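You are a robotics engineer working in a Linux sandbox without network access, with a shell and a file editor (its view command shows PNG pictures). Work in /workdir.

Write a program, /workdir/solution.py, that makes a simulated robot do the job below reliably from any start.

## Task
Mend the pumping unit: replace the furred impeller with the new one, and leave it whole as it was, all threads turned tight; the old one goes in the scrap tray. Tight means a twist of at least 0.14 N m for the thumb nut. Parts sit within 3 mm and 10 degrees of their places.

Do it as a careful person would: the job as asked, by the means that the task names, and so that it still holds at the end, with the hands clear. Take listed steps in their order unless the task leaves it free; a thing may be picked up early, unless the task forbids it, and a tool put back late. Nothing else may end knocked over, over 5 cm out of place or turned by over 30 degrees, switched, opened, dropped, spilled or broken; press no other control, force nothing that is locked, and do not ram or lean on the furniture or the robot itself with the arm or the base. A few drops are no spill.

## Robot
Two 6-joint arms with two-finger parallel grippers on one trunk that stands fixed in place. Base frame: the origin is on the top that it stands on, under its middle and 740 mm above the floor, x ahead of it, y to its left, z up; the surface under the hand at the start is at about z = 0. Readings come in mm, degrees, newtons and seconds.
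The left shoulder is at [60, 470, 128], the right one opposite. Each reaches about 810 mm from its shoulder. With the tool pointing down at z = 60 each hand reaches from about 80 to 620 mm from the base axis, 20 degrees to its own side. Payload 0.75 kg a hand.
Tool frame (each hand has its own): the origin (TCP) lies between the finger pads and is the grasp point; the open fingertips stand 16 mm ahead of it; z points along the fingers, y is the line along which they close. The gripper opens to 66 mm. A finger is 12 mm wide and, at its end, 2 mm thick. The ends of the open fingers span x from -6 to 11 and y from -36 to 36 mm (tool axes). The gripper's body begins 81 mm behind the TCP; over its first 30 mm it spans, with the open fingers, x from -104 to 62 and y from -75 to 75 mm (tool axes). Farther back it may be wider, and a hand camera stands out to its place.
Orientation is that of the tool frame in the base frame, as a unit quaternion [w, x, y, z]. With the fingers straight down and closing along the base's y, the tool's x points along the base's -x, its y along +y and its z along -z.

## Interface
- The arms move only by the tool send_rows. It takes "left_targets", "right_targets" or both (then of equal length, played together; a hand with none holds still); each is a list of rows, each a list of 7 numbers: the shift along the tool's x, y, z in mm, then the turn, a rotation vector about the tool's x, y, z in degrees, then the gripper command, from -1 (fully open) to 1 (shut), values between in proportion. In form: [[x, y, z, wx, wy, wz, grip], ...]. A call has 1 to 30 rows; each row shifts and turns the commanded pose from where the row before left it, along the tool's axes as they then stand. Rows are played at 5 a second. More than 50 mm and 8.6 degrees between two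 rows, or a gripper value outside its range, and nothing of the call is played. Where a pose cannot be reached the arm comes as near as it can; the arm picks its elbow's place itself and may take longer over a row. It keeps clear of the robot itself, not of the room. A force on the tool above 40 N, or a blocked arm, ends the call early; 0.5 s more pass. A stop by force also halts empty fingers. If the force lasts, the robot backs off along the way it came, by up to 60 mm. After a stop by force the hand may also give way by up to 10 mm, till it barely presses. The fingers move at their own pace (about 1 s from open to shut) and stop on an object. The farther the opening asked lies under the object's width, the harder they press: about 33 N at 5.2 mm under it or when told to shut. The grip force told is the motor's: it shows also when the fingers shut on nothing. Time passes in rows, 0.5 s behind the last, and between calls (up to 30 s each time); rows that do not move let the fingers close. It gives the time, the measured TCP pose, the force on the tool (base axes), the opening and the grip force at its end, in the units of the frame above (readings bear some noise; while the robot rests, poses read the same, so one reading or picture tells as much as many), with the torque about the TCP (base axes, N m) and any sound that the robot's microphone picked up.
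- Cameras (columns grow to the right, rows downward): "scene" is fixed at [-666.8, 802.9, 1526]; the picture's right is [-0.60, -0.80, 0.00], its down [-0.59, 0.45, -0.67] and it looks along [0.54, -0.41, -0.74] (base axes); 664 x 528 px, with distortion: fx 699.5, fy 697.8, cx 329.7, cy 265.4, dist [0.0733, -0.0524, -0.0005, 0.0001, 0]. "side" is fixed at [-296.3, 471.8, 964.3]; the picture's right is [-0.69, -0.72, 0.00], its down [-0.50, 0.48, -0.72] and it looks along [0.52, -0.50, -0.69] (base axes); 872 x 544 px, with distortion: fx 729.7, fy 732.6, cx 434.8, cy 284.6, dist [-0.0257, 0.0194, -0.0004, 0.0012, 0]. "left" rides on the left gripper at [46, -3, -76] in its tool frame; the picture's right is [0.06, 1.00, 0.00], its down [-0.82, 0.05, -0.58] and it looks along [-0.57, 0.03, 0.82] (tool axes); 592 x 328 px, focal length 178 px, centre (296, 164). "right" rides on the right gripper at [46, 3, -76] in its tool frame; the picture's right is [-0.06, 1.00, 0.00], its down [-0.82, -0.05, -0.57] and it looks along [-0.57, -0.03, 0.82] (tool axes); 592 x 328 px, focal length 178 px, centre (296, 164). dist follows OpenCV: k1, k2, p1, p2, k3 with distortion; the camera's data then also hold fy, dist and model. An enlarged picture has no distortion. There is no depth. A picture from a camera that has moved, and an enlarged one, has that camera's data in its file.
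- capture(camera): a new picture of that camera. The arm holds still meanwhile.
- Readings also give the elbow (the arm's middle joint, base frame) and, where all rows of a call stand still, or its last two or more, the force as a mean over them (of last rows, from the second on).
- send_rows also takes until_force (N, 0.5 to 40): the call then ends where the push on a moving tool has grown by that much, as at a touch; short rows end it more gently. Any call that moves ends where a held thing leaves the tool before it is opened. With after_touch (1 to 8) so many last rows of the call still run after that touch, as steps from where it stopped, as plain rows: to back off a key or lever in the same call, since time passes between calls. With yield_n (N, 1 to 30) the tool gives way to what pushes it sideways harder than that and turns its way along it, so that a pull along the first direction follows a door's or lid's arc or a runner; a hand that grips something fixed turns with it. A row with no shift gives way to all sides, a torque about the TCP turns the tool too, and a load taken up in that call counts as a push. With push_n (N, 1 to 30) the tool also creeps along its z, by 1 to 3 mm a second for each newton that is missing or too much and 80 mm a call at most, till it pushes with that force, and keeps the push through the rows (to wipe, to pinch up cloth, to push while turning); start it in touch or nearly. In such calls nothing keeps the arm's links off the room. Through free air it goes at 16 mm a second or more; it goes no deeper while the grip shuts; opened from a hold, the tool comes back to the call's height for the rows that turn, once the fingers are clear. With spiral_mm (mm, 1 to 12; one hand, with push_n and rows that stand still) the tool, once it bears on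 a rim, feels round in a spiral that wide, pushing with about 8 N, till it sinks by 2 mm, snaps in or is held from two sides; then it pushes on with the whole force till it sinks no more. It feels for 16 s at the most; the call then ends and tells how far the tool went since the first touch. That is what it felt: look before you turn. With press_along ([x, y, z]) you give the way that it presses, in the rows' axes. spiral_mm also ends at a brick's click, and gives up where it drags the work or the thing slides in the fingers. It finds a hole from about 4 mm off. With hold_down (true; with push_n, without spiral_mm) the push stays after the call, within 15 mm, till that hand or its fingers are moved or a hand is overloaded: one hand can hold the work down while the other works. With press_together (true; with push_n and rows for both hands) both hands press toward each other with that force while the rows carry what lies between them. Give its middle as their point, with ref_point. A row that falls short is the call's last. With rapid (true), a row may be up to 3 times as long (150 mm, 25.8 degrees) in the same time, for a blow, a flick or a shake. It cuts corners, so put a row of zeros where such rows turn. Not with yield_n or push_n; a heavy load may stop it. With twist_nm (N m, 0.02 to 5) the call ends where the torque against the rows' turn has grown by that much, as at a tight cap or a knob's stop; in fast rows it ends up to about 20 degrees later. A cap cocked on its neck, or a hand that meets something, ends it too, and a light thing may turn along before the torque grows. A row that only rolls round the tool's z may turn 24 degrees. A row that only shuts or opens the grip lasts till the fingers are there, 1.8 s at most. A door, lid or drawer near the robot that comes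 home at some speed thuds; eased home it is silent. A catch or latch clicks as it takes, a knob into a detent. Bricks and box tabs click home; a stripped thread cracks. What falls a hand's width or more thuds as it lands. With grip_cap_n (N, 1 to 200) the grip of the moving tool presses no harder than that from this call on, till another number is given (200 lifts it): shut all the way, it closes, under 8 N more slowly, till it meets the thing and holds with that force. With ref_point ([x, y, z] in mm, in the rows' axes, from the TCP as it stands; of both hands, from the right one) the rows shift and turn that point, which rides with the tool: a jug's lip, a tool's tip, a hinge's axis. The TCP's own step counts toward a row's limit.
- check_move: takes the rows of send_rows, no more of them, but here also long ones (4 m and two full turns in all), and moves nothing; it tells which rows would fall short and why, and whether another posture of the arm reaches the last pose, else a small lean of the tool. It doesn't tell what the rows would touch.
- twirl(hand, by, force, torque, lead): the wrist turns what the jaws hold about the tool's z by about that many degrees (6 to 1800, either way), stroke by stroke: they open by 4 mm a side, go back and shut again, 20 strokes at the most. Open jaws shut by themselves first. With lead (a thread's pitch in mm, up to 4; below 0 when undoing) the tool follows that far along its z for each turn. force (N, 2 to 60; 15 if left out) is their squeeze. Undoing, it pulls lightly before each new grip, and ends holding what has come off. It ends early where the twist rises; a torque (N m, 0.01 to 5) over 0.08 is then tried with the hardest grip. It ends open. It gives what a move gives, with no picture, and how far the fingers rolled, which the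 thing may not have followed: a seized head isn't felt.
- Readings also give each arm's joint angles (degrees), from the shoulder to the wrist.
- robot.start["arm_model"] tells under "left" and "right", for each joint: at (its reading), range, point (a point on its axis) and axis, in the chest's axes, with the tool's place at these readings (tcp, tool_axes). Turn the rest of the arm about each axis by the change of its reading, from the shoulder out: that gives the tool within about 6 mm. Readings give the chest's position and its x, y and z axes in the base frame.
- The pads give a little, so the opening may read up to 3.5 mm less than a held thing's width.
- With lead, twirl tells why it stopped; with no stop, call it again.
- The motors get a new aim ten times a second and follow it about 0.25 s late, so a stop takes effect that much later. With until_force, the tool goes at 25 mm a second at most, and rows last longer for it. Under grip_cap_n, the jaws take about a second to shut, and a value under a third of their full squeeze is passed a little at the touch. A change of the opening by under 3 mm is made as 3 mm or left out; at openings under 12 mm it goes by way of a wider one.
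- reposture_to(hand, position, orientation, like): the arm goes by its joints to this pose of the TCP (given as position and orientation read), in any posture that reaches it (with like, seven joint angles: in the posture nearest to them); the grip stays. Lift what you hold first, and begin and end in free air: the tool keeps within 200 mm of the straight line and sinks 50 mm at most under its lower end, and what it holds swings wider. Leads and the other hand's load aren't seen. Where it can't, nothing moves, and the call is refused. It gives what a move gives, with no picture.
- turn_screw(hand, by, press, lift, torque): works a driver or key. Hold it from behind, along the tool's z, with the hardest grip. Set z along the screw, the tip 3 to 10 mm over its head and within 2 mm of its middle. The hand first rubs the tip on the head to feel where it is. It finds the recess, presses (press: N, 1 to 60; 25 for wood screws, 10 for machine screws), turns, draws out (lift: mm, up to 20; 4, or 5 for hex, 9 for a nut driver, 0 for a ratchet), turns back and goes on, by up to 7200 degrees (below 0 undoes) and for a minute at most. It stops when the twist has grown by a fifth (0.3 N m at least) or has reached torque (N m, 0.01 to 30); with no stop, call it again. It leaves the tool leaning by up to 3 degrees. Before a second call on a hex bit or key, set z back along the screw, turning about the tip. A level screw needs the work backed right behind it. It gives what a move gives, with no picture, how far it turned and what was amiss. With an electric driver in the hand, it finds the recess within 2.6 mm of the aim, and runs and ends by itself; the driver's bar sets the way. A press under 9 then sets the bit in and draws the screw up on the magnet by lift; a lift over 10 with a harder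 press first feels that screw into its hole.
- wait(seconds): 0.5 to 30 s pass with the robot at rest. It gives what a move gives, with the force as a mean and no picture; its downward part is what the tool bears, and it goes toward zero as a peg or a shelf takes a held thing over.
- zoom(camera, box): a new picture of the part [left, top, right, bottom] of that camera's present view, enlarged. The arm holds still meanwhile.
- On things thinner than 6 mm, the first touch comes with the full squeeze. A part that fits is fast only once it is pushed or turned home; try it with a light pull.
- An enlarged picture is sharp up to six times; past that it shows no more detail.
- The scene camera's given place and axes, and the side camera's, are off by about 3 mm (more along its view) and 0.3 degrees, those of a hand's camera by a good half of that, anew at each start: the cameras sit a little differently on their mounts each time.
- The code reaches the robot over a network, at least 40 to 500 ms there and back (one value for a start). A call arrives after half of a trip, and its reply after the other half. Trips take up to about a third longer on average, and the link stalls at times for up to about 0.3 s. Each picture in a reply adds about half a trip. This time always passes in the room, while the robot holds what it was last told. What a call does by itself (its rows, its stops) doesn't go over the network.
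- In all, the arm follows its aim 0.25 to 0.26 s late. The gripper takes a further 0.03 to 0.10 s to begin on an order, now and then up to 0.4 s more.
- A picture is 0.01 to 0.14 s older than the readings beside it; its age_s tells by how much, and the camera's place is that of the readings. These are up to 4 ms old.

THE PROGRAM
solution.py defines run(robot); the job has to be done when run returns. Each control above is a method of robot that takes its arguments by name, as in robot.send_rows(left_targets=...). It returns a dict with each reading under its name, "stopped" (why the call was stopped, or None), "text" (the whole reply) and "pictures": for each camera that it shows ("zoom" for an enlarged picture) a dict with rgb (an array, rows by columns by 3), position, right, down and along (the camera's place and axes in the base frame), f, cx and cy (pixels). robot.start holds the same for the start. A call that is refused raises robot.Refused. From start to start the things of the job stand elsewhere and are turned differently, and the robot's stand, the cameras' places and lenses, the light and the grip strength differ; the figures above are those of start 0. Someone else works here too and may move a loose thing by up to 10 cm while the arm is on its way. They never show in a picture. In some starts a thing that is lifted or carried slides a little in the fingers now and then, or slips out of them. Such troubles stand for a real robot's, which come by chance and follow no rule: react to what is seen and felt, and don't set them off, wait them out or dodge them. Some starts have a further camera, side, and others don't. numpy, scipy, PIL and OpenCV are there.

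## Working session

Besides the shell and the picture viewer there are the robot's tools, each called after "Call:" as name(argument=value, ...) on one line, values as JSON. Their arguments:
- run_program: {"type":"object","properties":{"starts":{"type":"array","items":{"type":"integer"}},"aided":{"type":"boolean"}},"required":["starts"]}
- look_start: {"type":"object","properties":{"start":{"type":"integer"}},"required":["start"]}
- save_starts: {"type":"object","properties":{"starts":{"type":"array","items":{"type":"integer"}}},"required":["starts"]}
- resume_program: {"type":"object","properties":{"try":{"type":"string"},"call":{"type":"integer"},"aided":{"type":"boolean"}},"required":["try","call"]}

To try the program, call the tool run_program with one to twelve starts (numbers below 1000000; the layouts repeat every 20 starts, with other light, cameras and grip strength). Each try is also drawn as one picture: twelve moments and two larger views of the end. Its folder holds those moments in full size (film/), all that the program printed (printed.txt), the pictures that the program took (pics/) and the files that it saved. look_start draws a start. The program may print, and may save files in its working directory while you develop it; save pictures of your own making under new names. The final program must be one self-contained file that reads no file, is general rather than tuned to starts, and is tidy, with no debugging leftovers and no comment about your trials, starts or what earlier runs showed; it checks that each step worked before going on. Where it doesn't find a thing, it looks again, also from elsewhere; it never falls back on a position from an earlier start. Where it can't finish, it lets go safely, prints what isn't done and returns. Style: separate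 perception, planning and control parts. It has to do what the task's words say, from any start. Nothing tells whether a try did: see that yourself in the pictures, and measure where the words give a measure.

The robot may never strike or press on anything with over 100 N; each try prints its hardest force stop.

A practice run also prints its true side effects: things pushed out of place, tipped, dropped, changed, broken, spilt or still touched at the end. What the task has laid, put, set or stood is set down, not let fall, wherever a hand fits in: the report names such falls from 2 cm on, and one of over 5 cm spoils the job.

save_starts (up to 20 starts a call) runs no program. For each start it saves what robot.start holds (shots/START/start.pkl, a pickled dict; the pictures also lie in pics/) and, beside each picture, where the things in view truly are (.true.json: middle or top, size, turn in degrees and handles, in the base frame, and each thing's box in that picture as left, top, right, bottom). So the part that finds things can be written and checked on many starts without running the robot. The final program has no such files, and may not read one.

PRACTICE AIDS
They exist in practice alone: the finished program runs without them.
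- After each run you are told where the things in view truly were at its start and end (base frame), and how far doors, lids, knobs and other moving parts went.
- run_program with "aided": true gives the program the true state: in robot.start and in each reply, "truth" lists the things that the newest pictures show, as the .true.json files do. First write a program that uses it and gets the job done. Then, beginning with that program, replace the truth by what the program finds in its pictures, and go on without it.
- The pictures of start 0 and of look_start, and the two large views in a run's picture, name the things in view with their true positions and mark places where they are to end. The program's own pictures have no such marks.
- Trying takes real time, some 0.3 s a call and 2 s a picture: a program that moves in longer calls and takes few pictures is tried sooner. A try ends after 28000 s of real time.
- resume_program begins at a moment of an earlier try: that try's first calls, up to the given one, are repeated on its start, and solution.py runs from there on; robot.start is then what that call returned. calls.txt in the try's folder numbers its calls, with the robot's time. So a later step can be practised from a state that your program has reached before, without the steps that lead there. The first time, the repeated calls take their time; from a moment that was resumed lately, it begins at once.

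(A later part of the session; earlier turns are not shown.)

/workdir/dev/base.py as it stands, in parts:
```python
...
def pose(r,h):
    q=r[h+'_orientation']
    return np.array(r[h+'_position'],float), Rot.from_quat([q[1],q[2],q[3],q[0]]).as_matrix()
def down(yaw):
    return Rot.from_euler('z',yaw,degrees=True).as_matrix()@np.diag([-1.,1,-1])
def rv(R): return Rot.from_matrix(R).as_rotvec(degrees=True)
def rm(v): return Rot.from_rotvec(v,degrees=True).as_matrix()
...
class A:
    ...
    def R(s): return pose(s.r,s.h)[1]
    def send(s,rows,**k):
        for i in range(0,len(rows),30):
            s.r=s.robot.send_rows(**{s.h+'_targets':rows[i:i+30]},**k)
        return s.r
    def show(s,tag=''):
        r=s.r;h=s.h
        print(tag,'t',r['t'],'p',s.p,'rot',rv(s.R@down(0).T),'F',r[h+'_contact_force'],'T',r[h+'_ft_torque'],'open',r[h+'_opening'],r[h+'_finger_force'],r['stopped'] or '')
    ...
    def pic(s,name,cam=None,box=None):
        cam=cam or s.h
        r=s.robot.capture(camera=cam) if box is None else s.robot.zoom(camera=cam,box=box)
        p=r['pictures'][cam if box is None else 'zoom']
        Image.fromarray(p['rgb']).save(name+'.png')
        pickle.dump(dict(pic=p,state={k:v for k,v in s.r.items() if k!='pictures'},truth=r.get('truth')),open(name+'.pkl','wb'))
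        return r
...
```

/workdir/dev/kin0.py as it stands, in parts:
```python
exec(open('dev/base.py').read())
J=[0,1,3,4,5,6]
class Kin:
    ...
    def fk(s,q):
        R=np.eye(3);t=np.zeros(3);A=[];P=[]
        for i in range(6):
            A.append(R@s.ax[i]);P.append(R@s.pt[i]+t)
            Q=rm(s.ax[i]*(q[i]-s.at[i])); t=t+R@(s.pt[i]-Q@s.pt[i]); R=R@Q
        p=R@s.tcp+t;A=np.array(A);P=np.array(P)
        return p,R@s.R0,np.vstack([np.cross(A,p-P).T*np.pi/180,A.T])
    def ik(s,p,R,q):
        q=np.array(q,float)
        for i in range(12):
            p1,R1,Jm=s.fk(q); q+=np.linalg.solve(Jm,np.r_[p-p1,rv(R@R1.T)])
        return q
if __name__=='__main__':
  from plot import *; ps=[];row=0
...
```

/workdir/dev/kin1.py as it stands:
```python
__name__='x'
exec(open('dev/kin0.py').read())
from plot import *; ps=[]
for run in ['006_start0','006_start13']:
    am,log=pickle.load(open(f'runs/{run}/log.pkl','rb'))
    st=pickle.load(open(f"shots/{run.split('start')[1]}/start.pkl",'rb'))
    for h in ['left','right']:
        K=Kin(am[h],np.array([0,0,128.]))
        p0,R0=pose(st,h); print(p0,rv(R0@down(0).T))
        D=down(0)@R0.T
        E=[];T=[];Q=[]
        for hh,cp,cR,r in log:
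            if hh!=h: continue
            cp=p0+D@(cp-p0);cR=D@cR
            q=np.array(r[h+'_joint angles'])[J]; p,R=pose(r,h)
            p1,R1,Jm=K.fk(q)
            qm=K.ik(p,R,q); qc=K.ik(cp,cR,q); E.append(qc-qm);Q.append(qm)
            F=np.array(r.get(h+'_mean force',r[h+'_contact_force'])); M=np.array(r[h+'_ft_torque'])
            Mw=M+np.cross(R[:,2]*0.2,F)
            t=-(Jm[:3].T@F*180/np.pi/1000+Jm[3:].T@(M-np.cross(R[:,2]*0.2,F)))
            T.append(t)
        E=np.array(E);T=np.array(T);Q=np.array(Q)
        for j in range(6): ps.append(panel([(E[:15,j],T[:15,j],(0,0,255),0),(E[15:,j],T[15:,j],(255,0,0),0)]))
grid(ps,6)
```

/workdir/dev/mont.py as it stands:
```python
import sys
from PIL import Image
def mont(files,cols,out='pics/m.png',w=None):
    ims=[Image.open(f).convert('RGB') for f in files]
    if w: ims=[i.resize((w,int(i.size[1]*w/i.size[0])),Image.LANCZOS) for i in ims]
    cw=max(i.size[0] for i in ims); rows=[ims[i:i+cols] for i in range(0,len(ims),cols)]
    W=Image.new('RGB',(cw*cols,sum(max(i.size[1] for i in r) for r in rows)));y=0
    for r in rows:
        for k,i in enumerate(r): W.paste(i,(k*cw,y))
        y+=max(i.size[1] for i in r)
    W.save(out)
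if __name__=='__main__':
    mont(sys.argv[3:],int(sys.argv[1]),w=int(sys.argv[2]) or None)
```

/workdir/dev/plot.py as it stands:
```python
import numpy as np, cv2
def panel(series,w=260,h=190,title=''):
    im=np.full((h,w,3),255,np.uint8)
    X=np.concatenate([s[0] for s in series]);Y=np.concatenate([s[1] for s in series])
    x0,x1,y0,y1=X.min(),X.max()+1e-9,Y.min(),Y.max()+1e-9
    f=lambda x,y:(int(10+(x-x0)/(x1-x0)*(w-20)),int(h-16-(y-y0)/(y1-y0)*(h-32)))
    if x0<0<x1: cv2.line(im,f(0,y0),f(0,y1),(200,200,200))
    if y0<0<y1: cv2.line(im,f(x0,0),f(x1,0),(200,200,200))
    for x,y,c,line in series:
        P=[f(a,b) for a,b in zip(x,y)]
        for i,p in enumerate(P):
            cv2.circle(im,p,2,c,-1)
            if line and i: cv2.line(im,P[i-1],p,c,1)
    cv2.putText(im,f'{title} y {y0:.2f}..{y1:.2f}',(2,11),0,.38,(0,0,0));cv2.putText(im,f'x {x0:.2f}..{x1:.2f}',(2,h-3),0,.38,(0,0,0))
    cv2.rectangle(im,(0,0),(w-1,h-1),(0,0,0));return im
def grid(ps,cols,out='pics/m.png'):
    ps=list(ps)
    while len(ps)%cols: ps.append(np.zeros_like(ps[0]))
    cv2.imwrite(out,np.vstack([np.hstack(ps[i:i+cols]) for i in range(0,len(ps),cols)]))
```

```bash
cd /workdir; cat >> dev/kin1.py <<'E'
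E
cat > dev/kin2.py <<'E'
__name__='x'
exec(open('dev/kin0.py').read())
dE=[];dT=[];dQ=[];TT=[];dC=[]
for run in ['006_start0','006_start13']:
    am,log=pickle.load(open(f'runs/{run}/log.pkl','rb'))
    for h in ['left','right']:
        K=Kin(am[h],np.array([0,0,128.]))
        E=[];T=[];Q=[]
        for hh,cp,cR,r in log:
            if hh!=h: continue
            q=np.array(r[h+'_joint angles'])[J]; p,R=pose(r,h)
            p1,R1,Jm=K.fk(q)
            qm=K.ik(p,R,q); qc=K.ik(cp,cR,q); E.append(qc-qm);Q.append(qm)
            F=np.array(r.get(h+'_mean force',r[h+'_contact_force'])); M=np.array(r[h+'_ft_torque'])
            T.append(-(Jm[:3].T@F*180/np.pi/1000+Jm[3:].T@(M-np.cross(R[:,2]*0.2,F))))
        E=np.array(E);T=np.array(T);Q=np.array(Q)
        dE.append(np.diff(E[14:40],axis=0));dT.append(np.diff(T[14:40],axis=0));dQ.append(np.diff(Q[14:40],axis=0));TT.append(T[15:40])
        d=np.diff(Q[:15],axis=0)
        print('fric+',np.array([np.median(T[1:15][d[:,j]>1,j]) for j in range(6)]),'fric-',np.array([np.median(T[1:15][d[:,j]<-1,j]) for j in range(6)]))
        print('  dead',np.array([np.mean(E[1:15][d[:,j]>1,j])-np.mean(E[1:15][d[:,j]<-1,j]) for j in range(6)])/2)
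dE,dT,dQ,TT=map(np.vstack,(dE,dT,dQ,TT))
for j in range(6):
    c=(dE[:,j]@dT[:,j])/(dT[:,j]@dT[:,j]); print(j,'deg/Nm',round(c,2),'res',np.std(dE[:,j]-c*dT[:,j]).round(2),'dE',dE[:,j].std().round(2), 'dQ',dQ[:,j].std().round(2))
E
python3 dev/kin2.py
```

```text
fric+ [0.14 1.01 0.96 0.07 0.25 0.02] fric- [-0.07 -1.78 -1.28 -0.07 -0.25 -0.01]
  dead [0.11 0.96 0.65 0.15 0.22 0.13]
fric+ [ 0.11  0.86  1.01  0.06  0.19 -0.  ] fric- [-0.08 -1.53 -1.34 -0.07 -0.16 -0.02]
  dead [0.17 0.72 0.4  0.24 0.15 0.07]
fric+ [0.14 0.75 0.88 0.07 0.24 0.02] fric- [-0.15 -1.44 -1.15 -0.05 -0.21 -0.02]
  dead [0.17 0.73 0.47 0.2  0.28 0.1 ]
fric+ [0.06 0.88 1.1  0.04 0.17 0.02] fric- [-0.11 -1.74 -1.41 -0.05 -0.19 -0.02]
  dead [0.15 0.78 0.37 0.14 0.05 0.1 ]
0 deg/Nm 0.68 res 0.19 dE 0.25 dQ 0.32
1 deg/Nm 0.58 res 0.2 dE 0.32 dQ 0.18
2 deg/Nm 0.36 res 0.22 dE 0.39 dQ 0.27
3 deg/Nm 1.46 res 0.2 dE 0.23 dQ 0.36
4 deg/Nm 0.63 res 0.23 dE 0.28 dQ 0.39
5 deg/Nm 3.0 res 0.25 dE 0.28 dQ 0.51
```

```bash
cd /workdir; python3 - <<'E'
s=open('dev/kin0.py').read()
k=s[s.index('J=[0,1'):s.index("if __name__")]
open('dev/base.py','a').write(k+'''
COMPL=np.array([1.0,.58,.36,1.8,.8,4.]); BIAS=np.array([0,-.35,-.15,0,0,0]); DEAD=np.array([.15,.75,.42,.15,.18,.1])
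class B(A):
    def __init__(s,robot,h):
        A.__init__(s,robot,h)
        am=robot.start.get('arm_model') or pickle.load(open('/workdir/shots/9/start.pkl','rb'))['arm_model']
        s.K=Kin(am[h],np.array([0,0,128.]))
        if h+'_position' not in s.r: s.r=robot.wait(seconds=.5)
    def tau(s):
        r=s.r;h=s.h
        q=np.array(r[h+'_joint angles'])[J]; p,R,Jm=s.K.fk(q)
        F=np.array(r.get(h+'_mean force',r[h+'_contact_force'])); M=np.array(r[h+'_ft_torque'])
        return -(Jm[:3].T@F*180/np.pi/1000+Jm[3:].T@(M-np.cross(R[:,2]*0.2,F)))-BIAS
    def rows(s,p,R,step=30,gain=1.):
        p0,R0=s.p,s.R; p=np.array(p,float)
        q=s.K.ik(p0,R0,np.array(s.r[s.h+'_joint angles'])[J])
        lead=COMPL*s.tau(); w=rv(R0.T@R)
        n=int(max(1,np.ceil(np.linalg.norm(p-p0)/step),np.ceil(np.linalg.norm(w)/6)))
        pa,Ra,_=s.K.fk(q+lead); out=[]
        for i in range(1,n+1):
            q1=s.K.ik(p0+(p-p0)*i/n,R0@rm(w*i/n),q)
            if n==1: lead=gain*DEAD*np.clip((q1-q)/.06,-1,1)
            else: lead=np.clip(lead+(q1-q)*15,-DEAD,DEAD)
            q=q1; pb,Rb,_=s.K.fk(q+lead)
            out.append([*map(float,Ra.T@(pb-pa)),*map(float,rv(Ra.T@Rb)),s.grip]); pa,Ra=pb,Rb
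        return out
    def go(s,p,R,tol=None,step=30,n=8,**k):
        for i in range(n if tol else 1):
            s.send(s.rows(p,R,step),**k)
            e=s.p-p
            if tol and np.hypot(*e[:2])<tol and abs(e[2])<2*tol: break
        s.show(f'go[{i+1}] e {e}')
''')
E
cat > dev/e6.py <<'E'
def run(robot):
    a=B(robot,'left')
    R=rm([-.8,0,.7])@down(0)
    rng=np.random.default_rng(0)
    for i in range(5):
        p=np.array([297,97.2,270])+rng.uniform(-1,1,3)*40
        for k in range(6): a.go(p,R)
        print()
E
cat dev/base.py dev/e6.py > solution.py
```

```text
(no output)
```

Call:
run_program(starts=[9])

```text
start 9: the program ran to its end; ended at 36 s after 30 calls; force stops 0; side effects: none; picture: runs/008_start9/film.png
truly, at the start (base frame, mm): new impeller middle [187.0, -16.0, 11.0], turned -19.0 degrees; inlet cover middle [300.0, 100.0, 166.0], turned -90.0 degrees; strainer middle [300.0, 100.0, 168.0], turned -90.0 degrees; scrap top [322.0, -190.0, 4.0], turned -61.0 degrees; leaflet middle [489.0, 454.0, 133.0], turned -95.0 degrees; scrap tray middle [322.0, -190.0, 13.0], turned -61.0 degrees
truly, at the end (base frame, mm): new impeller middle [187.0, -16.0, 11.0], turned -19.0 degrees; inlet cover middle [300.0, 100.0, 166.0], turned -90.0 degrees; strainer middle [300.0, 100.0, 168.0], turned -90.0 degrees; scrap top [322.0, -190.0, 4.0], turned -61.0 degrees; scrap tray middle [322.0, -190.0, 13.0], turned -61.0 degrees
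7, 0.01] open 65.9 0.2 

go[1] e [3.37 2.94 0.31] t 16.8 p [308.9 118.5 273.8] rot [-0.8   0.    1.26] F [-5.3, 8.3, -4.9] T [0.22, 0.19, 0.05] open 65.9 0.1 
go[1] e [3.57 0.14 1.71] t 18.0 p [309.1 115.7 275.2] rot [-1.15 -0.23  1.15] F [-2.5, 4.4, -2.7] T [-0.05, 0.02, -0.01] open 65.9 0.1 
go[1] e [ 0.77 -0.36  0.11] t 18.9 p [306.3 115.2 273.6] rot [-0.92  0.    0.92] F [4.2, -5.6, 2.4] T [-0.22, -0.11, -0.01] open 65.9 0.1 
go[1] e [-0.13  0.74 -2.39] t 19.9 p [305.4 116.3 271.1] rot [-0.34  0.34  0.57] F [6.9, -9.3, 5.6] T [0.09, 0.15, 0.01] open 65.9 0.1 
go[1] e [-1.53 -0.16 -0.99] t 21.0 p [304.  115.4 272.5] rot [-0.69  0.11  0.46] F [1.5, -0.3, -3.4] T [0.05, 0.11, -0.04] open 65.9 0.1 
go[1] e [ 1.67  1.54 -0.49] t 22.0 p [307.2 117.1 273. ] rot [-0.8   0.    1.03] F [-3.4, 4.3, -3.1] T [0.11, 0.1, 0.01] open 65.9 0.0 

go[1] e [-0.21  0.93  2.58] t 23.2 p [331.6 123.4 232.8] rot [-0.92 -0.11  1.03] F [0.4, -1.6, 4.5] T [0.2, 0.14, 0.02] open 65.9 0.0 
go[1] e [-0.31 -0.17 -1.22] t 24.4 p [331.5 122.3 229. ] rot [-0.8   0.34  0.46] F [-3.5, 3.9, -2.0] T [0.11, -0.01, 0.03] open 65.9 0.1 
go[1] e [-1.91 -1.97 -1.52] t 25.4 p [329.9 120.5 228.7] rot [-0.69  0.    0.34] F [4.1, -4.0, 0.5] T [0.14, 0.22, -0.01] open 65.9 0.0 
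go[1] e [ 1.19 -0.07 -1.12] t 26.6 p [333.  122.4 229.1] rot [-0.57 -0.23  0.8 ] F [1.2, -0.6, -3.3] T [-0.13, -0.11, -0.01] open 65.9 0.1 
go[1] e [ 1.49  1.43 -2.12] t 27.7 p [333.3 123.9 228.1] rot [-0.8   0.34  1.15] F [6.0, -7.9, 1.7] T [-0.05, -0.12, 0.04] open 65.9 0.1 
go[1] e [0.79 0.83 0.28] t 28.8 p [332.6 123.3 230.5] rot [-1.03  0.34  0.92] F [-0.8, 2.2, -5.0] T [-0.27, -0.14, 0.02] open 65.9 0.1 

go[1] e [1.91 0.71 0.23] t 30.4 p [327.5  60.6 288.6] rot [-0.69 -0.46  0.8 ] F [-4.0, 7.1, -4.7] T [-0.22, -0.07, -0.06] open 65.9 0.1 
go[1] e [ 0.01 -0.49  2.63] t 31.5 p [325.6  59.4 291. ] rot [-1.15 -0.46  0.57] F [-0.6, 1.3, -3.0] T [-0.19, -0.19, 0.04] open 65.9 0.1 
go[1] e [-0.99  1.11  6.63] t 32.6 p [324.6  61.  295. ] rot [-1.49 -0.34  0.92] F [-1.2, 1.6, -1.4] T [-0.22, -0.21, 0.03] open 65.9 0.0 
go[1] e [-1.09  1.81  7.33] t 33.6 p [324.5  61.7 295.7] rot [-1.49 -0.34  0.92] F [-0.7, 0.1, -1.2] T [-0.01, 0.06, 0.0] open 65.9 0.1 
go[1] e [-0.69 -0.89 -2.97] t 34.7 p [324.9  59.  285.4] rot [-0.34  0.34  0.69] F [5.9, -9.6, 3.5] T [0.22, 0.21, -0.03] open 65.9 0.1 
go[1] e [-1.79  0.21  1.73] t 35.8 p [323.8  60.1 290.1] rot [-0.8   0.    0.34] F [-0.2, -1.0, 0.0] T [-0.06, -0.05, -0.02] open 65.9 0.1
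```

```bash
cd /workdir; cat > dev/e7.py <<'E'
def run(robot):
    a=B(robot,'left')
    a.go([280,130,280],down(0))
    def q(): return a.K.ik(a.p,a.R,np.array(a.r['left_joint angles'])[J])
    qc=q(); q0=q()
    for j,st,n in [(0,.05,14),(0,.2,8),(1,.15,16),(2,.1,14),(4,.1,10)]:
        out=[];oth=[];ts=[]
        for sg in [1]*n+[-1]*n:
            pa,Ra,_=a.K.fk(qc); qc=qc.copy(); qc[j]+=sg*st; pb,Rb,_=a.K.fk(qc)
            qa=q()
            a.send([[*map(float,Ra.T@(pb-pa)),*map(float,rv(Ra.T@Rb)),-1]])
            out.append((q()-qa)[j]); oth.append(q()-qa); ts.append(a.tau()[j])
        print('joint',j,st,np.array(out),'\n  sd',np.std(oth,0),'\n  tau',np.array(ts))
E
cat dev/base.py dev/e7.py > solution.py
```

```text
(no output)
```

Call:
run_program(starts=[9])

```text
start 9: the program ran to its end; ended at 133 s after 125 calls; force stops 0; side effects: none; picture: runs/009_start9/film.png
truly, at the start (base frame, mm): new impeller middle [187.0, -16.0, 11.0], turned -19.0 degrees; inlet cover middle [300.0, 100.0, 166.0], turned -90.0 degrees; strainer middle [300.0, 100.0, 168.0], turned -90.0 degrees; scrap top [322.0, -190.0, 4.0], turned -61.0 degrees; leaflet middle [489.0, 454.0, 133.0], turned -95.0 degrees; scrap tray middle [322.0, -190.0, 13.0], turned -61.0 degrees
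truly, at the end (base frame, mm): new impeller middle [187.0, -16.0, 11.0], turned -19.0 degrees; inlet cover middle [300.0, 100.0, 166.0], turned -90.0 degrees; strainer middle [300.0, 100.0, 168.0], turned -90.0 degrees; scrap top [322.0, -190.0, 4.0], turned -61.0 degrees; scrap tray middle [322.0, -190.0, 13.0], turned -61.0 degrees; leaflet middle [489.0, 454.0, 133.0], turned -95.0 degrees
go[1] e [ 0.6 -3.  -2.7] t 3.1 p [280.6 127.  277.3] rot [0.57 0.   0.11] F [-4.2, 8.8, -6.4] T [-0.27, -0.08, -0.02] open 65.9 0.1 
joint 0 0.05 [ 0.    0.    0.01  0.    0.09  0.01 -0.    0.03  0.09  0.01  0.01  0.1   0.09  0.    0.05 -0.02  0.01  0.   -0.01 -0.    0.   -0.12  0.02 -0.15  0.01 -0.12
 -0.01  0.  ] 
  sd [0.06 0.06 0.09 0.04 0.08 0.06] 
  tau [-0.07  0.14  0.06  0.05 -0.08  0.25  0.17  0.36  0.09 -0.14  0.09  0.15 -0.09  0.06  0.38  0.13  0.22  0.41 -0.07 -0.35 -0.15 -0.58  0.02 -0.74  0.02  0.08
  0.13  0.01]
joint 0 0.2 [ 0.    0.19  0.06  0.25  0.2   0.22  0.24  0.2  -0.   -0.19 -0.14 -0.23 -0.24 -0.18 -0.29 -0.29] 
  sd [0.2  0.05 0.08 0.03 0.04 0.07] 
  tau [ 0.21  0.13  0.41  0.23 -0.31 -0.2  -0.11 -0.04 -0.04 -0.28 -0.34 -0.27 -0.09 -0.2  -0.2  -0.18]
joint 1 0.15 [ 0.01 -0.05  0.04  0.02  0.01  0.11  0.24 -0.01  0.07  0.27  0.12  0.06  0.55  0.01  0.02  0.07  0.04  0.02 -0.01  0.04 -0.06  0.07  0.   -0.03 -0.03 -0.
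 -0.01  0.   -0.02 -0.01 -0.16 -0.01] 
  sd [0.03 0.12 0.09 0.06 0.12 0.05] 
  tau [ 1.13  0.59  1.4   1.67  1.23  1.31  0.96  1.53  1.76  1.46  0.48  0.72  1.18  1.5   1.52  1.08  1.06  1.39  1.79  0.85  1.18 -0.1  -0.38 -0.36  0.43 -0.82
 -0.43 -0.78 -0.6  -1.33 -1.06 -1.68]
joint 2 0.1 [-0.06 -0.08  0.29  0.04  0.21  0.06  0.09 -0.08  0.24  0.19  0.08  0.05  0.08  0.15 -0.08 -0.05 -0.02 -0.11  0.03 -0.22 -0.09 -0.16 -0.33  0.08 -0.04 -0.02
 -0.1  -0.13] 
  sd [0.05 0.06 0.14 0.1  0.07 0.02] 
  tau [-0.31 -0.33  1.03  0.81  1.06  0.57  0.56  0.65  0.83  0.53  0.56  0.86  0.54 -0.76 -0.27 -0.03 -0.48 -0.82 -0.7  -0.74 -0.44 -0.91 -0.74  0.15 -0.89 -0.78
 -0.9  -0.89]
joint 4 0.1 [-0.06  0.02 -0.06  0.01 -0.    0.06  0.01 -0.01  0.19  0.04  0.02  0.04  0.06 -0.18  0.18 -0.06 -0.1  -0.11 -0.03  0.02] 
  sd [0.02 0.04 0.12 0.04 0.09 0.03] 
  tau [-0.1  -0.07 -0.14 -0.11  0.27  0.11  0.29  0.16  0.27  0.16  0.25  0.21  0.2   0.2   0.27  0.27 -0.28 -0.29 -0.23  0.08]
```

```bash
cd /workdir; cat >> dev/base.py <<'E'
class C(B):
    def __init__(s,robot,h):
        B.__init__(s,robot,h); s.resync()
    def q(s): return s.K.ik(s.p,s.R,np.array(s.r[s.h+'_joint angles'])[J])
    def resync(s): s.lead=COMPL*s.tau()*[0,1,1,0,.5,0]
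    def go(s,p,R,tol=None,step=30,n=8,quiet=False,**k):
        p=np.array(p,float)
        for it in range(n if tol else 1):
            p0,R0=s.p,s.R; q=s.q(); w=rv(R0.T@R); lead=s.lead.copy()
            N=int(max(1,np.ceil(np.linalg.norm(p-p0)/step),np.ceil(np.linalg.norm(w)/6)))
            pa,Ra,_=s.K.fk(q+lead); out=[]
            for i in range(1,N+1):
                q1=s.K.ik(p0+(p-p0)*i/N,R0@rm(w*i/N),q)
                if it==0: lead=np.clip(lead+(q1-q)*6,-DEAD,DEAD)
                else:
                    d=q1-q
                    big=np.abs(d)>[.04,.15,.1,.12,.08,.2]
                    lead=np.where(big,np.sign(d)*DEAD*.7,lead*.6); q1=q+d*big*.8
                q=q1; pb,Rb,_=s.K.fk(q+lead)
                out.append([*map(float,Ra.T@(pb-pa)),*map(float,rv(Ra.T@Rb)),s.grip]); pa,Ra=pb,Rb
            s.send(out,**k)
            s.lead=np.clip(q+lead-s.q(),-DEAD,DEAD)
            if s.r['stopped'] or k: s.resync()
            e=s.p-p
            if not quiet: print('   e',e,rv(s.R@R.T))
            if tol and np.hypot(*e[:2])<tol and abs(e[2])<2*tol: break
        s.show(f'go[{it+1}] e {e}')
E
cat > dev/e6.py <<'E'
def run(robot):
    a=C(robot,'left')
    R=rm([-.8,0,.7])@down(0)
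    rng=np.random.default_rng(0)
    for i in range(6):
        p=np.array([297,97.2,260])+rng.uniform(-1,1,3)*30
        a.go(p,R,tol=0.01,n=6)
E
cat dev/base.py dev/e6.py > solution.py
```

```text
(no output)
```

Call:
run_program(starts=[9])

```text
start 9: the program ran to its end; ended at 42 s after 36 calls; force stops 0; side effects: none; picture: runs/010_start9/film.png
truly, at the start (base frame, mm): new impeller middle [187.0, -16.0, 11.0], turned -19.0 degrees; inlet cover middle [300.0, 100.0, 166.0], turned -90.0 degrees; strainer middle [300.0, 100.0, 168.0], turned -90.0 degrees; scrap top [322.0, -190.0, 4.0], turned -61.0 degrees; leaflet middle [489.0, 454.0, 133.0], turned -95.0 degrees; scrap tray middle [322.0, -190.0, 13.0], turned -61.0 degrees
truly, at the end (base frame, mm): new impeller middle [187.0, -16.0, 11.0], turned -19.0 degrees; inlet cover middle [300.0, 100.0, 166.0], turned -90.0 degrees; strainer middle [300.0, 100.0, 168.0], turned -90.0 degrees; scrap top [322.0, -190.0, 4.0], turned -61.0 degrees; scrap tray middle [322.0, -190.0, 13.0], turned -61.0 degrees; leaflet middle [489.0, 454.0, 133.0], turned -95.0 degrees
   e [-0.22 -1.29 -5.26] [ 1.03  0.23 -0.24]
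   e [-0.12 -2.09 -5.56] [1.03 0.12 0.22]
   e [ 0.38 -1.99 -6.66] [1.03 0.35 0.21]
   e [ 0.28 -1.39 -5.86] [ 0.45  0.23 -0.24]
   e [ 0.78 -0.79 -4.76] [ 0.34  0.34 -0.24]
   e [ 0.98 -0.49 -3.36] [ 0.11  0.23 -0.24]
go[6] e [ 0.98 -0.49 -3.36] t 8.8 p [306.2  82.9 229.1] rot [-0.69  0.23  0.46] F [3.3, -4.2, -1.5] T [-0.02, -0.08, 0.0] open 65.9 0.0 
   e [ 0.31  1.3  -1.37] [-0.23 -0.12 -0.24]
   e [-1.29  2.1  -1.47] [0.23 0.12 0.22]
   e [-1.99  2.2   2.53] [-0.    0.    0.22]
   e [-1.89  2.    4.03] [-0.12 -0.23  0.22]
   e [-1.29  1.2   4.13] [-0.35 -0.12 -0.24]
   e [-0.59  0.8   2.83] [-0.23 -0.12 -0.24]
go[6] e [-0.59  0.8   2.83] t 15.7 p [267.4 116.8 287.6] rot [-1.03 -0.11  0.46] F [-2.5, 6.8, -4.3] T [-0.12, -0.04, 0.0] open 65.9 0.2 
   e [ 0.1  -0.07  2.98] [-0.46  0.11 -0.24]
   e [ 1.3  -1.57  2.18] [-0.58  0.11 -0.24]
   e [ 1.1  -0.17 -2.42] [0.23 0.   0.22]
   e [ 0.1  -0.57 -2.42] [0.23 0.   0.33]
   e [ 0.   -0.57 -2.02] [ 0.23 -0.11  0.33]
   e [ 0.   -0.67 -1.82] [ 0.23 -0.11 -0.13]
go[6] e [ 0.   -0.67 -1.82] t 22.0 p [303.4 110.3 260.8] rot [-0.57 -0.11  0.57] F [3.9, -5.4, 2.1] T [0.02, 0.11, 0.04] open 65.9 0.2 
   e [-1.3   1.55  0.74] [ 0.34  0.34 -0.13]
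   e [ 0.1   0.35 -0.06] [-0.    0.11 -0.13]
   e [-0.6  -0.35 -0.06] [-0.12  0.11 -0.36]
   e [-0.3  -0.95 -1.26] [-0.23 -0.   -0.36]
   e [ 0.5  -0.45 -1.46] [-0.23 -0.   -0.13]
   e [-0.1   0.85 -0.46] [-0.    0.11 -0.01]
go[6] e [-0.1   0.85 -0.46] t 28.6 p [323.  117.  229.7] rot [-0.8   0.11  0.69] F [-4.5, 7.5, -5.7] T [-0.22, -0.18, 0.02] open 65.9 0.1 
   e [ 0.36 -0.22 -2.28] [ 0.23 -0.23 -0.01]
   e [-0.04 -0.42  0.22] [ 0.11  0.   -0.01]
   e [0.06 0.08 1.52] [-0.   0.   0.1]
   e [0.06 0.08 1.72] [-0.   0.   0.1]
   e [0.16 0.18 0.82] [0.11 0.   0.1 ]
   e [ 0.46 -0.52 -1.08] [0.11 0.   0.1 ]
go[6] e [ 0.46 -0.52 -1.08] t 35.2 p [318.9  68.7 272.7] rot [-0.69  0.    0.8 ] F [5.1, -7.3, 6.4] T [0.22, 0.22, -0.05] open 65.9 0.0 
   e [ 0.06 -2.59 -6.19] [ 0.68  0.35 -0.01]
   e [-1.34 -0.29 -2.49] [0.11 0.12 0.22]
   e [-1.44  0.61 -1.29] [0.34 0.12 0.33]
   e [-1.04  0.71 -0.89] [ 0.23 -0.   -0.24]
   e [ 0.46  1.51 -0.39] [ 0.11  0.11 -0.24]
   e [0.46 1.41 0.01] [-0.    0.11 -0.24]
go[6] e [0.46 1.41 0.01] t 41.9 p [278.  120.4 262.5] rot [-0.8   0.11  0.46] F [-1.0, 1.8, -3.1] T [0.13, 0.02, -0.01] open 65.9 0.0
```

```bash
cd /workdir; grep '^   e' runs/010_start9/printed.txt | head -18
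```

```text
   e [-0.22 -1.29 -5.26] [ 1.03  0.23 -0.24]
   e [-0.12 -2.09 -5.56] [1.03 0.12 0.22]
   e [ 0.38 -1.99 -6.66] [1.03 0.35 0.21]
   e [ 0.28 -1.39 -5.86] [ 0.45  0.23 -0.24]
   e [ 0.78 -0.79 -4.76] [ 0.34  0.34 -0.24]
   e [ 0.98 -0.49 -3.36] [ 0.11  0.23 -0.24]
   e [ 0.31  1.3  -1.37] [-0.23 -0.12 -0.24]
   e [-1.29  2.1  -1.47] [0.23 0.12 0.22]
   e [-1.99  2.2   2.53] [-0.    0.    0.22]
   e [-1.89  2.    4.03] [-0.12 -0.23  0.22]
   e [-1.29  1.2   4.13] [-0.35 -0.12 -0.24]
   e [-0.59  0.8   2.83] [-0.23 -0.12 -0.24]
   e [ 0.1  -0.07  2.98] [-0.46  0.11 -0.24]
   e [ 1.3  -1.57  2.18] [-0.58  0.11 -0.24]
   e [ 1.1  -0.17 -2.42] [0.23 0.   0.22]
   e [ 0.1  -0.57 -2.42] [0.23 0.   0.33]
   e [ 0.   -0.57 -2.02] [ 0.23 -0.11  0.33]
   e [ 0.   -0.67 -1.82] [ 0.23 -0.11 -0.13]
```

```bash
cd /workdir; cat > dev/e7.py <<'E'
def run(robot):
    a=C(robot,'left')
    a.go([280,130,280],down(0),quiet=True)
    Z=[[0,0,0,0,0,0,-1]]
    qc=a.q(); q0=a.q(); log=[]
    def st(d):
        nonlocal qc
        pa,Ra,_=a.K.fk(qc); qc=qc+d; pb,Rb,_=a.K.fk(qc)
        a.send([[*map(float,Ra.T@(pb-pa)),*map(float,rv(Ra.T@Rb)),-1]]+Z*12)
        log.append(np.r_[qc-q0,a.q()-q0,a.tau(),a.r['t']])
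    e=np.eye(6)
    st(-a.lead)
    for i in range(10): st(e[0]*0)
    for i in range(16): st(e[0]*.005*(-1)**i)
    for i in range(16): st(e[0]*.3*(-1)**i)
    for k in range(2):
        for i in range(14): st(e[1]*.2)
        for i in range(14): st(-e[1]*.2)
    for k in range(2):
        for i in range(10): st(e[2]*.15)
        for i in range(10): st(-e[2]*.15)
    np.save('log.npy',log)
E
cat dev/base.py dev/e7.py > solution.py
```

```text
(no output)
```

Call:
run_program(starts=[9])

```text
start 9: the program ran to its end; ended at 480 s after 140 calls; force stops 0; side effects: none; picture: runs/011_start9/film.png
truly, at the start (base frame, mm): new impeller middle [187.0, -16.0, 11.0], turned -19.0 degrees; inlet cover middle [300.0, 100.0, 166.0], turned -90.0 degrees; strainer middle [300.0, 100.0, 168.0], turned -90.0 degrees; scrap top [322.0, -190.0, 4.0], turned -61.0 degrees; leaflet middle [489.0, 454.0, 133.0], turned -95.0 degrees; scrap tray middle [322.0, -190.0, 13.0], turned -61.0 degrees
truly, at the end (base frame, mm): new impeller middle [187.0, -16.0, 11.0], turned -19.0 degrees; inlet cover middle [300.0, 100.0, 166.0], turned -90.0 degrees; strainer middle [300.0, 100.0, 168.0], turned -90.0 degrees; scrap top [322.0, -190.0, 4.0], turned -61.0 degrees; scrap tray middle [322.0, -190.0, 13.0], turned -61.0 degrees; leaflet middle [489.0, 454.0, 133.0], turned -95.0 degrees
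go[1] e [-0.4 -3.7 -2.5] t 3.2 p [279.6 126.3 277.5] rot [ 0.57  0.   -0.11] F [-4.2, 8.8, -6.4] T [-0.27, -0.08, -0.02] open 65.9 0.1
```

```bash
cd /workdir; cat > /tmp/p.py <<'E'
import sys; sys.path.insert(0,'dev')
from plot import *
L=np.load('runs/011_start9/log.npy'); n=np.arange(len(L))
ps=[]
for j,c in [(1,.58),(2,.25),(4,.5)]:
    ps.append(panel([(n,L[:,j],(0,0,0),1),(n,L[:,6+j],(255,0,0),1),(n,L[:,6+j]+c*L[:,12+j],(0,0,255),1)],w=1300,h=260,title=f'j{j} cmd black, q blue, q+c*tau red'))
grid(ps,1)
E
python3 /tmp/p.py
```

```text
(no output)
```

View /workdir/pics/m.png

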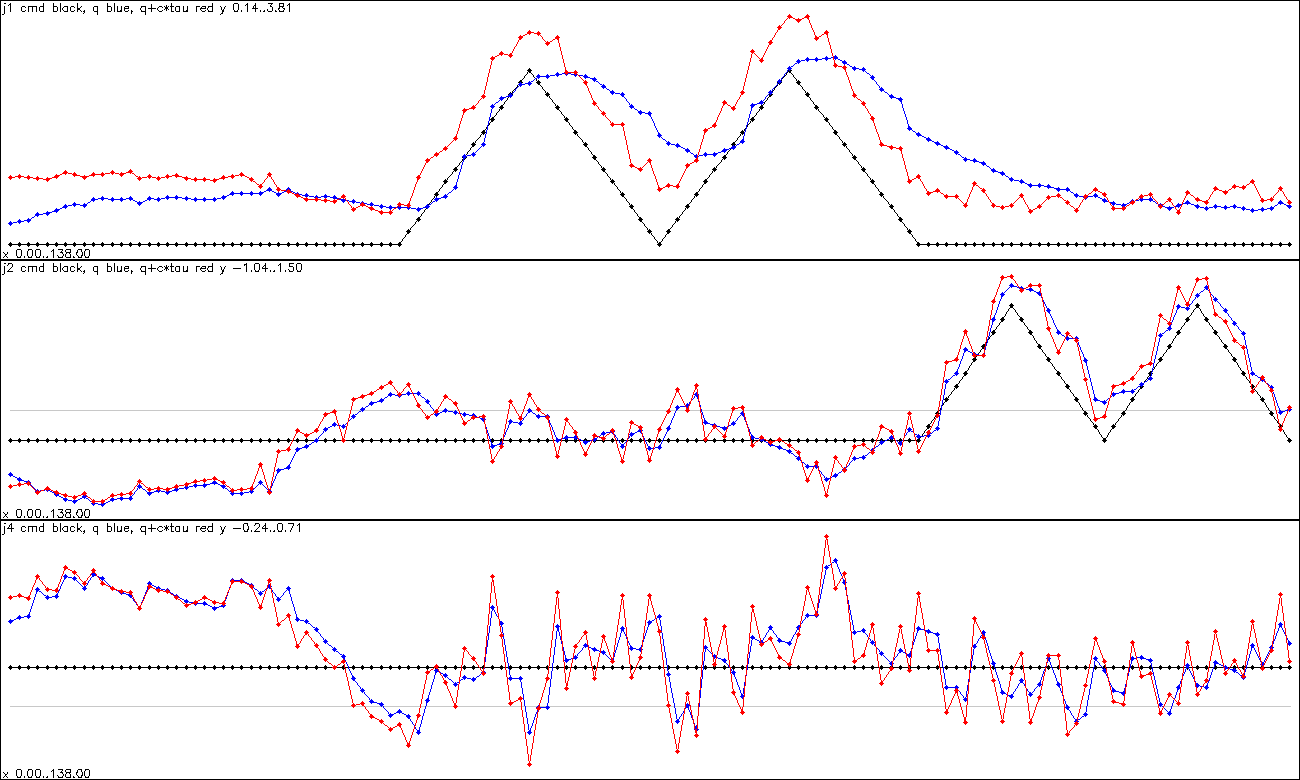

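```bash
cd /workdir; cat > /tmp/p.py <<'E'
import sys; sys.path.insert(0,'dev')
from plot import *
exec(open('dev/base.py').read())
L=np.load('runs/011_start9/log.npy'); n=np.arange(len(L))
K=Kin(pickle.load(open('shots/9/start.pkl','rb'))['arm_model']['left'],np.array([0,0,128.]))
q0=K.ik(np.array([279.6,126.3,277.5]),down(0),[50,10,60,0,100,50.])
p,R,Jm=K.fk(q0); u=np.r_[(p-[60,470,0])[:2],0];u/=np.linalg.norm(u);t=np.cross([0,0,1],u)
M=np.array([np.r_[u,0,0,0],np.r_[t,0,0,0],[0,0,1,0,0,0],np.r_[0,0,0,t]])@Jm
print(q0,M)
from scipy.optimize import least_squares
def X(c): return (L[:,6:12]+L[:,12:18]*c-L[:,:6])@M.T
def res(x):
    e=X(np.array([x[3],x[0],x[1],0,x[2],0])); e=e-e.mean(0); return np.r_[e[:,0],e[:,1],e[:,3]*4]
x=least_squares(res,[.58,.25,.5,.5]).x;print(x)
e=X(np.array([x[3],x[0],x[1],0,x[2],0])); m=X(np.zeros(6))
grid([panel([(n,e[:,i],(0,0,255),1),(n,m[:,i],(255,0,0),1)],w=1300,h=190,title=['rad','tan','z','pitch'][i]) for i in range(4)],1)
E
python3 /tmp/p.py
```

```text
[ 57.41  10.9   66.41   0.04 102.72  57.38] [[-0.    2.61 -2.34  0.   -3.49 -0.  ]
 [-7.12  0.   -0.   -3.4   0.    0.  ]
 [ 0.   -7.12 -5.11  0.    0.   -0.  ]
 [ 0.    1.    1.   -0.    1.    0.  ]]
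[0.58 0.32 0.54 0.21]
```

View /workdir/pics/m.png

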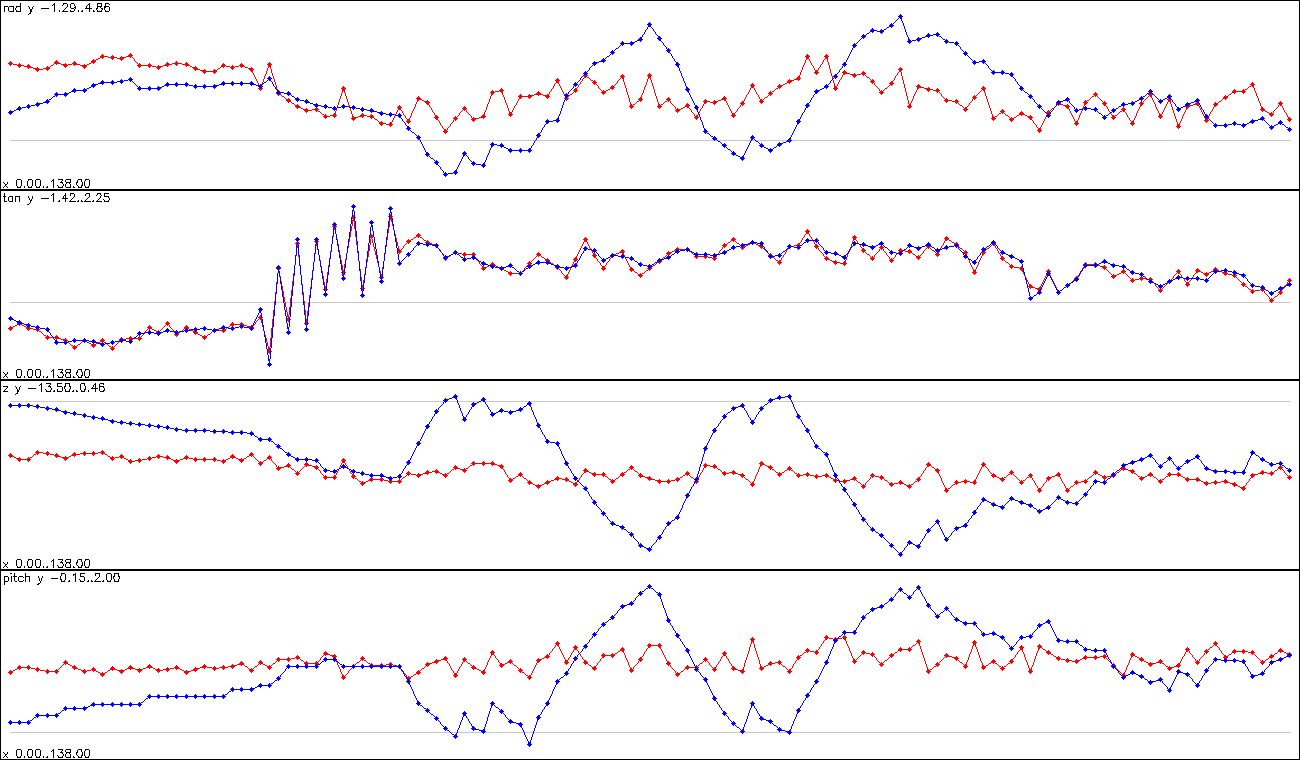

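```bash
cd /workdir; cat >> dev/base.py <<'E'
COMPL=np.array([0,.58,.32,0,.54,0]); DEAD=np.array([.1,.75,.36,.1,.12,.1])
class D(B):
    def __init__(s,robot,h):
        B.__init__(s,robot,h); s.lead=COMPL*s.tau()
        s.grip=1 if s.r[h+'_finger_force']>3 else 1-2*s.r[h+'_opening']/66
        s.grip=float(np.clip(s.grip,-1,1))
    def q(s): return s.K.ik(s.p,s.R,np.array(s.r[s.h+'_joint angles'])[J])
    def play(s,qs,hold=4,**k):
        pa,Ra,_=s.K.fk(s.q()+s.lead); out=[]
        for q in qs:
            pb,Rb,_=s.K.fk(q); out.append([*map(float,Ra.T@(pb-pa)),*map(float,rv(Ra.T@Rb)),s.grip]); pa,Ra=pb,Rb
        s.send(out+[[0,0,0,0,0,0,s.grip]]*hold,**k)
        s.lead=np.where(COMPL>0,COMPL*s.tau(),np.clip(qs[-1]-s.q(),-DEAD,DEAD))
    def sync(s): s.lead=COMPL*s.tau()
    def go(s,p,R,step=30,**k):
        p=np.array(p,float);p0,R0=s.p,s.R; q=s.q(); w=rv(R0.T@R); lead=s.lead.copy()
        N=int(max(2,np.ceil(np.linalg.norm(p-p0)/step),np.ceil(np.linalg.norm(w)/6))); qs=[]
        for i in range(1,N+1):
            q1=s.K.ik(p0+(p-p0)*i/N,R0@rm(w*i/N),q)
            lead=np.clip(lead+(q1-q)*4,-DEAD,DEAD); q=q1; qs.append(q+lead)
        s.play(qs,**k); s.show(f'go e {s.p-p} {rv(s.R@R.T)}')
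    def trim(s,p,tol=.4,n=8):
        es=[]
        for it in range(n):
            e=np.array(p[:2])-s.p[:2]; es.append(e)
            if np.hypot(*e)<tol: break
            q=s.q(); Jm=s.K.fk(q)[2]; d=np.zeros(6); d[[0,4]]=np.linalg.solve(Jm[:2][:,[0,4]],e)
            lead=s.lead.copy()
            for j in (0,4): lead[j]=np.clip(lead[j]+d[j]*2,-DEAD[j],DEAD[j])
            s.play([q+lead+d*.8])
        s.show('trim '+' '.join(str(e) for e in es))
    def jaw(s,g,**k):
        s.grip=g; s.send([[0,0,0,0,0,0,g]],**k); s.send([[0,0,0,0,0,0,g]]*3); s.show('jaw'); s.sync()
def tr(r):
    print('TRUTH','; '.join(f"{t['name']} {t['centre']} y{t['yaw']} t{t['tilt']}" for t in r['truth'] if t['name'] not in('scrap','leaflet','scrap tray')))
E
cat > dev/e8.py <<'E'
def run(robot):
    a=D(robot,'left')
    R=rm([-.8,0,.7])@down(0); X,Y=297,97.2
    a.go([X,Y,215],R); a.go([X,Y,180],R,step=5); a.trim([X,Y])
    a.pic('c0')
    a.jaw(1,grip_cap_n=20)
    a.go([X,Y,200],R,step=3)
    a.go([X,Y,230],R,step=10)
    tr(a.pic('c1'));a.pic('c1s','scene',box=[270,200,380,310])
    a.go([X,Y,260],R)
    a.go([190,230,260],R)
    a.go([190,230,50],R)
    a.go([190,230,15],R,step=2,until_force=6)
    a.jaw(-1)
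    a.go([190,230,80],R); tr(a.pic('c2'))
    a.go([190,230,260],R);a.go([X,Y,260],R)
    a.go([X,Y,215],R); a.trim([X,Y])
    a.pic('c3z',box=[216,50,376,170])
    r=a.pic('c3s','scene',box=[270,230,370,330]);tr(r)
E
cat dev/base.py dev/e8.py > solution.py; tail -3 runs/005_start9/calls.txt
```

```text
26 36.7 s capture
27 37.3 s zoom
28 37.9 s zoom
```

Call:
resume_program(try="005_start9", call=28, aided=true)

```text
start 9: the program ran to its end; ended at 81 s after 22 calls; force stops 0; side effects: none; picture: runs/012_start9/film.png
truly, at the start (base frame, mm): new impeller middle [187.0, -16.0, 11.0], turned -19.0 degrees; inlet cover middle [300.0, 100.0, 166.0], turned -90.0 degrees; strainer middle [300.0, 100.0, 168.0], turned -90.0 degrees; scrap top [322.0, -190.0, 4.0], turned -61.0 degrees; leaflet middle [489.0, 454.0, 133.0], turned -95.0 degrees; scrap tray middle [322.0, -190.0, 13.0], turned -61.0 degrees
truly, at the end (base frame, mm): new impeller middle [187.0, -16.0, 11.0], turned -19.0 degrees; thumb nut middle [300.0, 100.0, 169.0], turned -90.0 degrees; inlet cover middle [192.0, 225.0, 12.0], turned -90.0 degrees; strainer middle [300.0, 260.0, 34.0], turned -90.0 degrees; furred impeller middle [300.0, 100.0, 152.0], turned -90.0 degrees; scrap top [322.0, -190.0, 4.0], turned -61.0 degrees; scrap tray middle [322.0, -190.0, 13.0], turned -61.0 degrees; leaflet middle [489.0, 454.0, 133.0], turned -95.0 degrees
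[-3.7, 5.4, -4.4] T [-0.28, -0.04, 0.04] open 41.0 18.7 
go e [-0.1 -1.   0.5] [-0.12 -0.11  0.22] t 52.5 p [296.9  96.2 230.5] rot [-0.92 -0.11  0.92] F [-6.3, 9.6, -5.5] T [-0.27, -0.14, -0.03] open 41.0 18.0 
TRUTH new impeller [187.0, -16.0, 11.0] y-19.0 t0; thumb nut [300.0, 100.0, 169.0] y-90.0 t0; inlet cover [300.0, 97.0, 217.0] y-90.0 t0; strainer [300.0, 260.0, 34.0] y-90.0 t0; furred impeller [300.0, 100.0, 152.0] y-90.0 t0
go e [ 0.8 -0.9  0.8] [-0.12  0.23 -0.36] t 55.9 p [297.8  96.3 260.8] rot [-0.92  0.23  0.34] F [-6.0, 7.6, -6.3] T [-0.11, 0.01, -0.02] open 41.0 18.4 
go e [-0.6  3.4 -0.9] [-0.23 -0.    0.1 ] t 58.8 p [189.4 233.4 259.1] rot [-1.03  0.    0.8 ] F [3.6, -5.0, 3.7] T [0.15, 0.15, -0.03] open 41.0 18.3 
go e [-2.1  1.1  1.9] [0.11 0.12 0.1 ] t 61.9 p [187.9 231.1  51.9] rot [-0.69  0.11  0.8 ] F [0.0, 0.0, 3.2] T [0.23, 0.1, 0.02] open 41.0 18.6 
go e [-0.4 -0.3 10.1] [ 0.11  0.11 -0.36] t 66.2 p [189.6 229.7  25.1] rot [-0.69  0.11  0.34] F [1.0, -1.4, -0.1] T [-0.38, -0.17, 0.01] open 41.0 18.6 stopped in row 16 (left hand): the force on the tool changed by as much as was asked; the commanded pose now lies on the row's line, as far along as the tool got
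jaw t 69.0 p [188.6 231.8  25.5] rot [-0.11  0.46  0.34] F [0.3, 0.8, -0.3] T [-0.2, -0.08, 0.01] open 65.9 0.1 
go e [-0.4  0.6  0.7] [-0.11 -0.34  0.22] t 71.1 p [189.6 230.6  80.7] rot [-0.92 -0.34  0.92] F [0.6, -0.9, -5.2] T [-0.15, -0.12, -0.02] open 65.9 0.1 
TRUTH new impeller [187.0, -16.0, 11.0] y-19.0 t0; thumb nut [300.0, 100.0, 169.0] y-90.0 t0; inlet cover [192.0, 225.0, 12.0] y-90.0 t0; strainer [300.0, 260.0, 34.0] y-90.0 t0; furred impeller [300.0, 100.0, 152.0] y-90.0 t0
go e [0.3 2.  2.2] [-0.34 -0.23  0.22] t 74.5 p [190.3 232.  262.2] rot [-1.15 -0.23  0.92] F [-2.7, 4.7, -6.3] T [-0.21, -0.2, -0.02] open 65.9 0.1 
go e [ 1.1 -2.2 -3.7] [0.23 0.12 0.22] t 77.3 p [298.1  95.  256.3] rot [-0.57  0.11  0.92] F [-6.4, 9.3, -6.4] T [-0.24, -0.14, 0.04] open 65.9 0.0 
go e [ 0.1  0.  -1.5] [ 0.34  0.57 -0.25] t 79.4 p [297.1  97.2 213.5] rot [-0.46  0.57  0.46] F [6.4, -9.6, 3.6] T [0.28, 0.1, 0.03] open 65.9 0.1 
trim [-0.1  0. ] t 79.4 p [297.1  97.2 213.5] rot [-0.46  0.57  0.46] F [6.4, -9.6, 3.6] T [0.28, 0.1, 0.03] open 65.9 0.1 
TRUTH new impeller [187.0, -16.0, 11.0] y-19.0 t0; thumb nut [300.0, 100.0, 169.0] y-90.0 t0; inlet cover [192.0, 225.0, 12.0] y-90.0 t0; strainer [300.0, 260.0, 34.0] y-90.0 t0; furred impeller [300.0, 100.0, 152.0] y-90.0 t0
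```

```bash
cd /workdir; head -6 runs/012_start9/printed.txt | cut -c1-200; python3 dev/mont.py 3 600 runs/012_start9/{c0,c1,c2,c1s,c3s,c3z}.png; tail -1 runs/012_start9/calls.txt
```

```text
go e [-0.7  0.1 -2.4] [ 0.34  0.   -0.13] t 40.1 p [296.3  97.3 212.6] rot [-0.46  0.    0.57] F [5.0, -7.3, 1.1] T [0.07, 0.08, -0.01] open 65.9 0.0 
go e [-0.2 -0.1 -0.4] [-0.46 -0.23 -0.01] t 43.1 p [296.8  97.1 179.6] rot [-1.26 -0.23  0.69] F [5.2, -9.4, 5.5] T [0.38, 0.11, 0.0] open 65.5 0.1 
trim [0.2 0.1] t 43.1 p [296.8  97.1 179.6] rot [-1.26 -0.23  0.69] F [5.2, -9.4, 5.5] T [0.38, 0.11, 0.0] open 65.5 0.1 
jaw t 47.2 p [296.9  98.6 179.6] rot [-1.03 -0.11  0.92] F [1.7, -1.8, 0.2] T [-0.02, 0.17, -0.01] open 41.0 18.8 
go e [-0.1 -0.8  3. ] [-0.46 -0.46 -0.24] t 50.2 p [296.9  96.4 203. ] rot [-1.26 -0.46  0.46] F [-3.7, 5.4, -4.4] T [-0.28, -0.04, 0.04] open 41.0 18.7 
go e [-0.1 -1.   0.5] [-0.12 -0.11  0.22] t 52.5 p [296.9  96.2 230.5] rot [-0.92 -0.11  0.92] F [-6.3, 9.6, -5.5] T [-0.27, -0.14, -0.03] open 41.0 18.0 
50 80.3 s zoom
```

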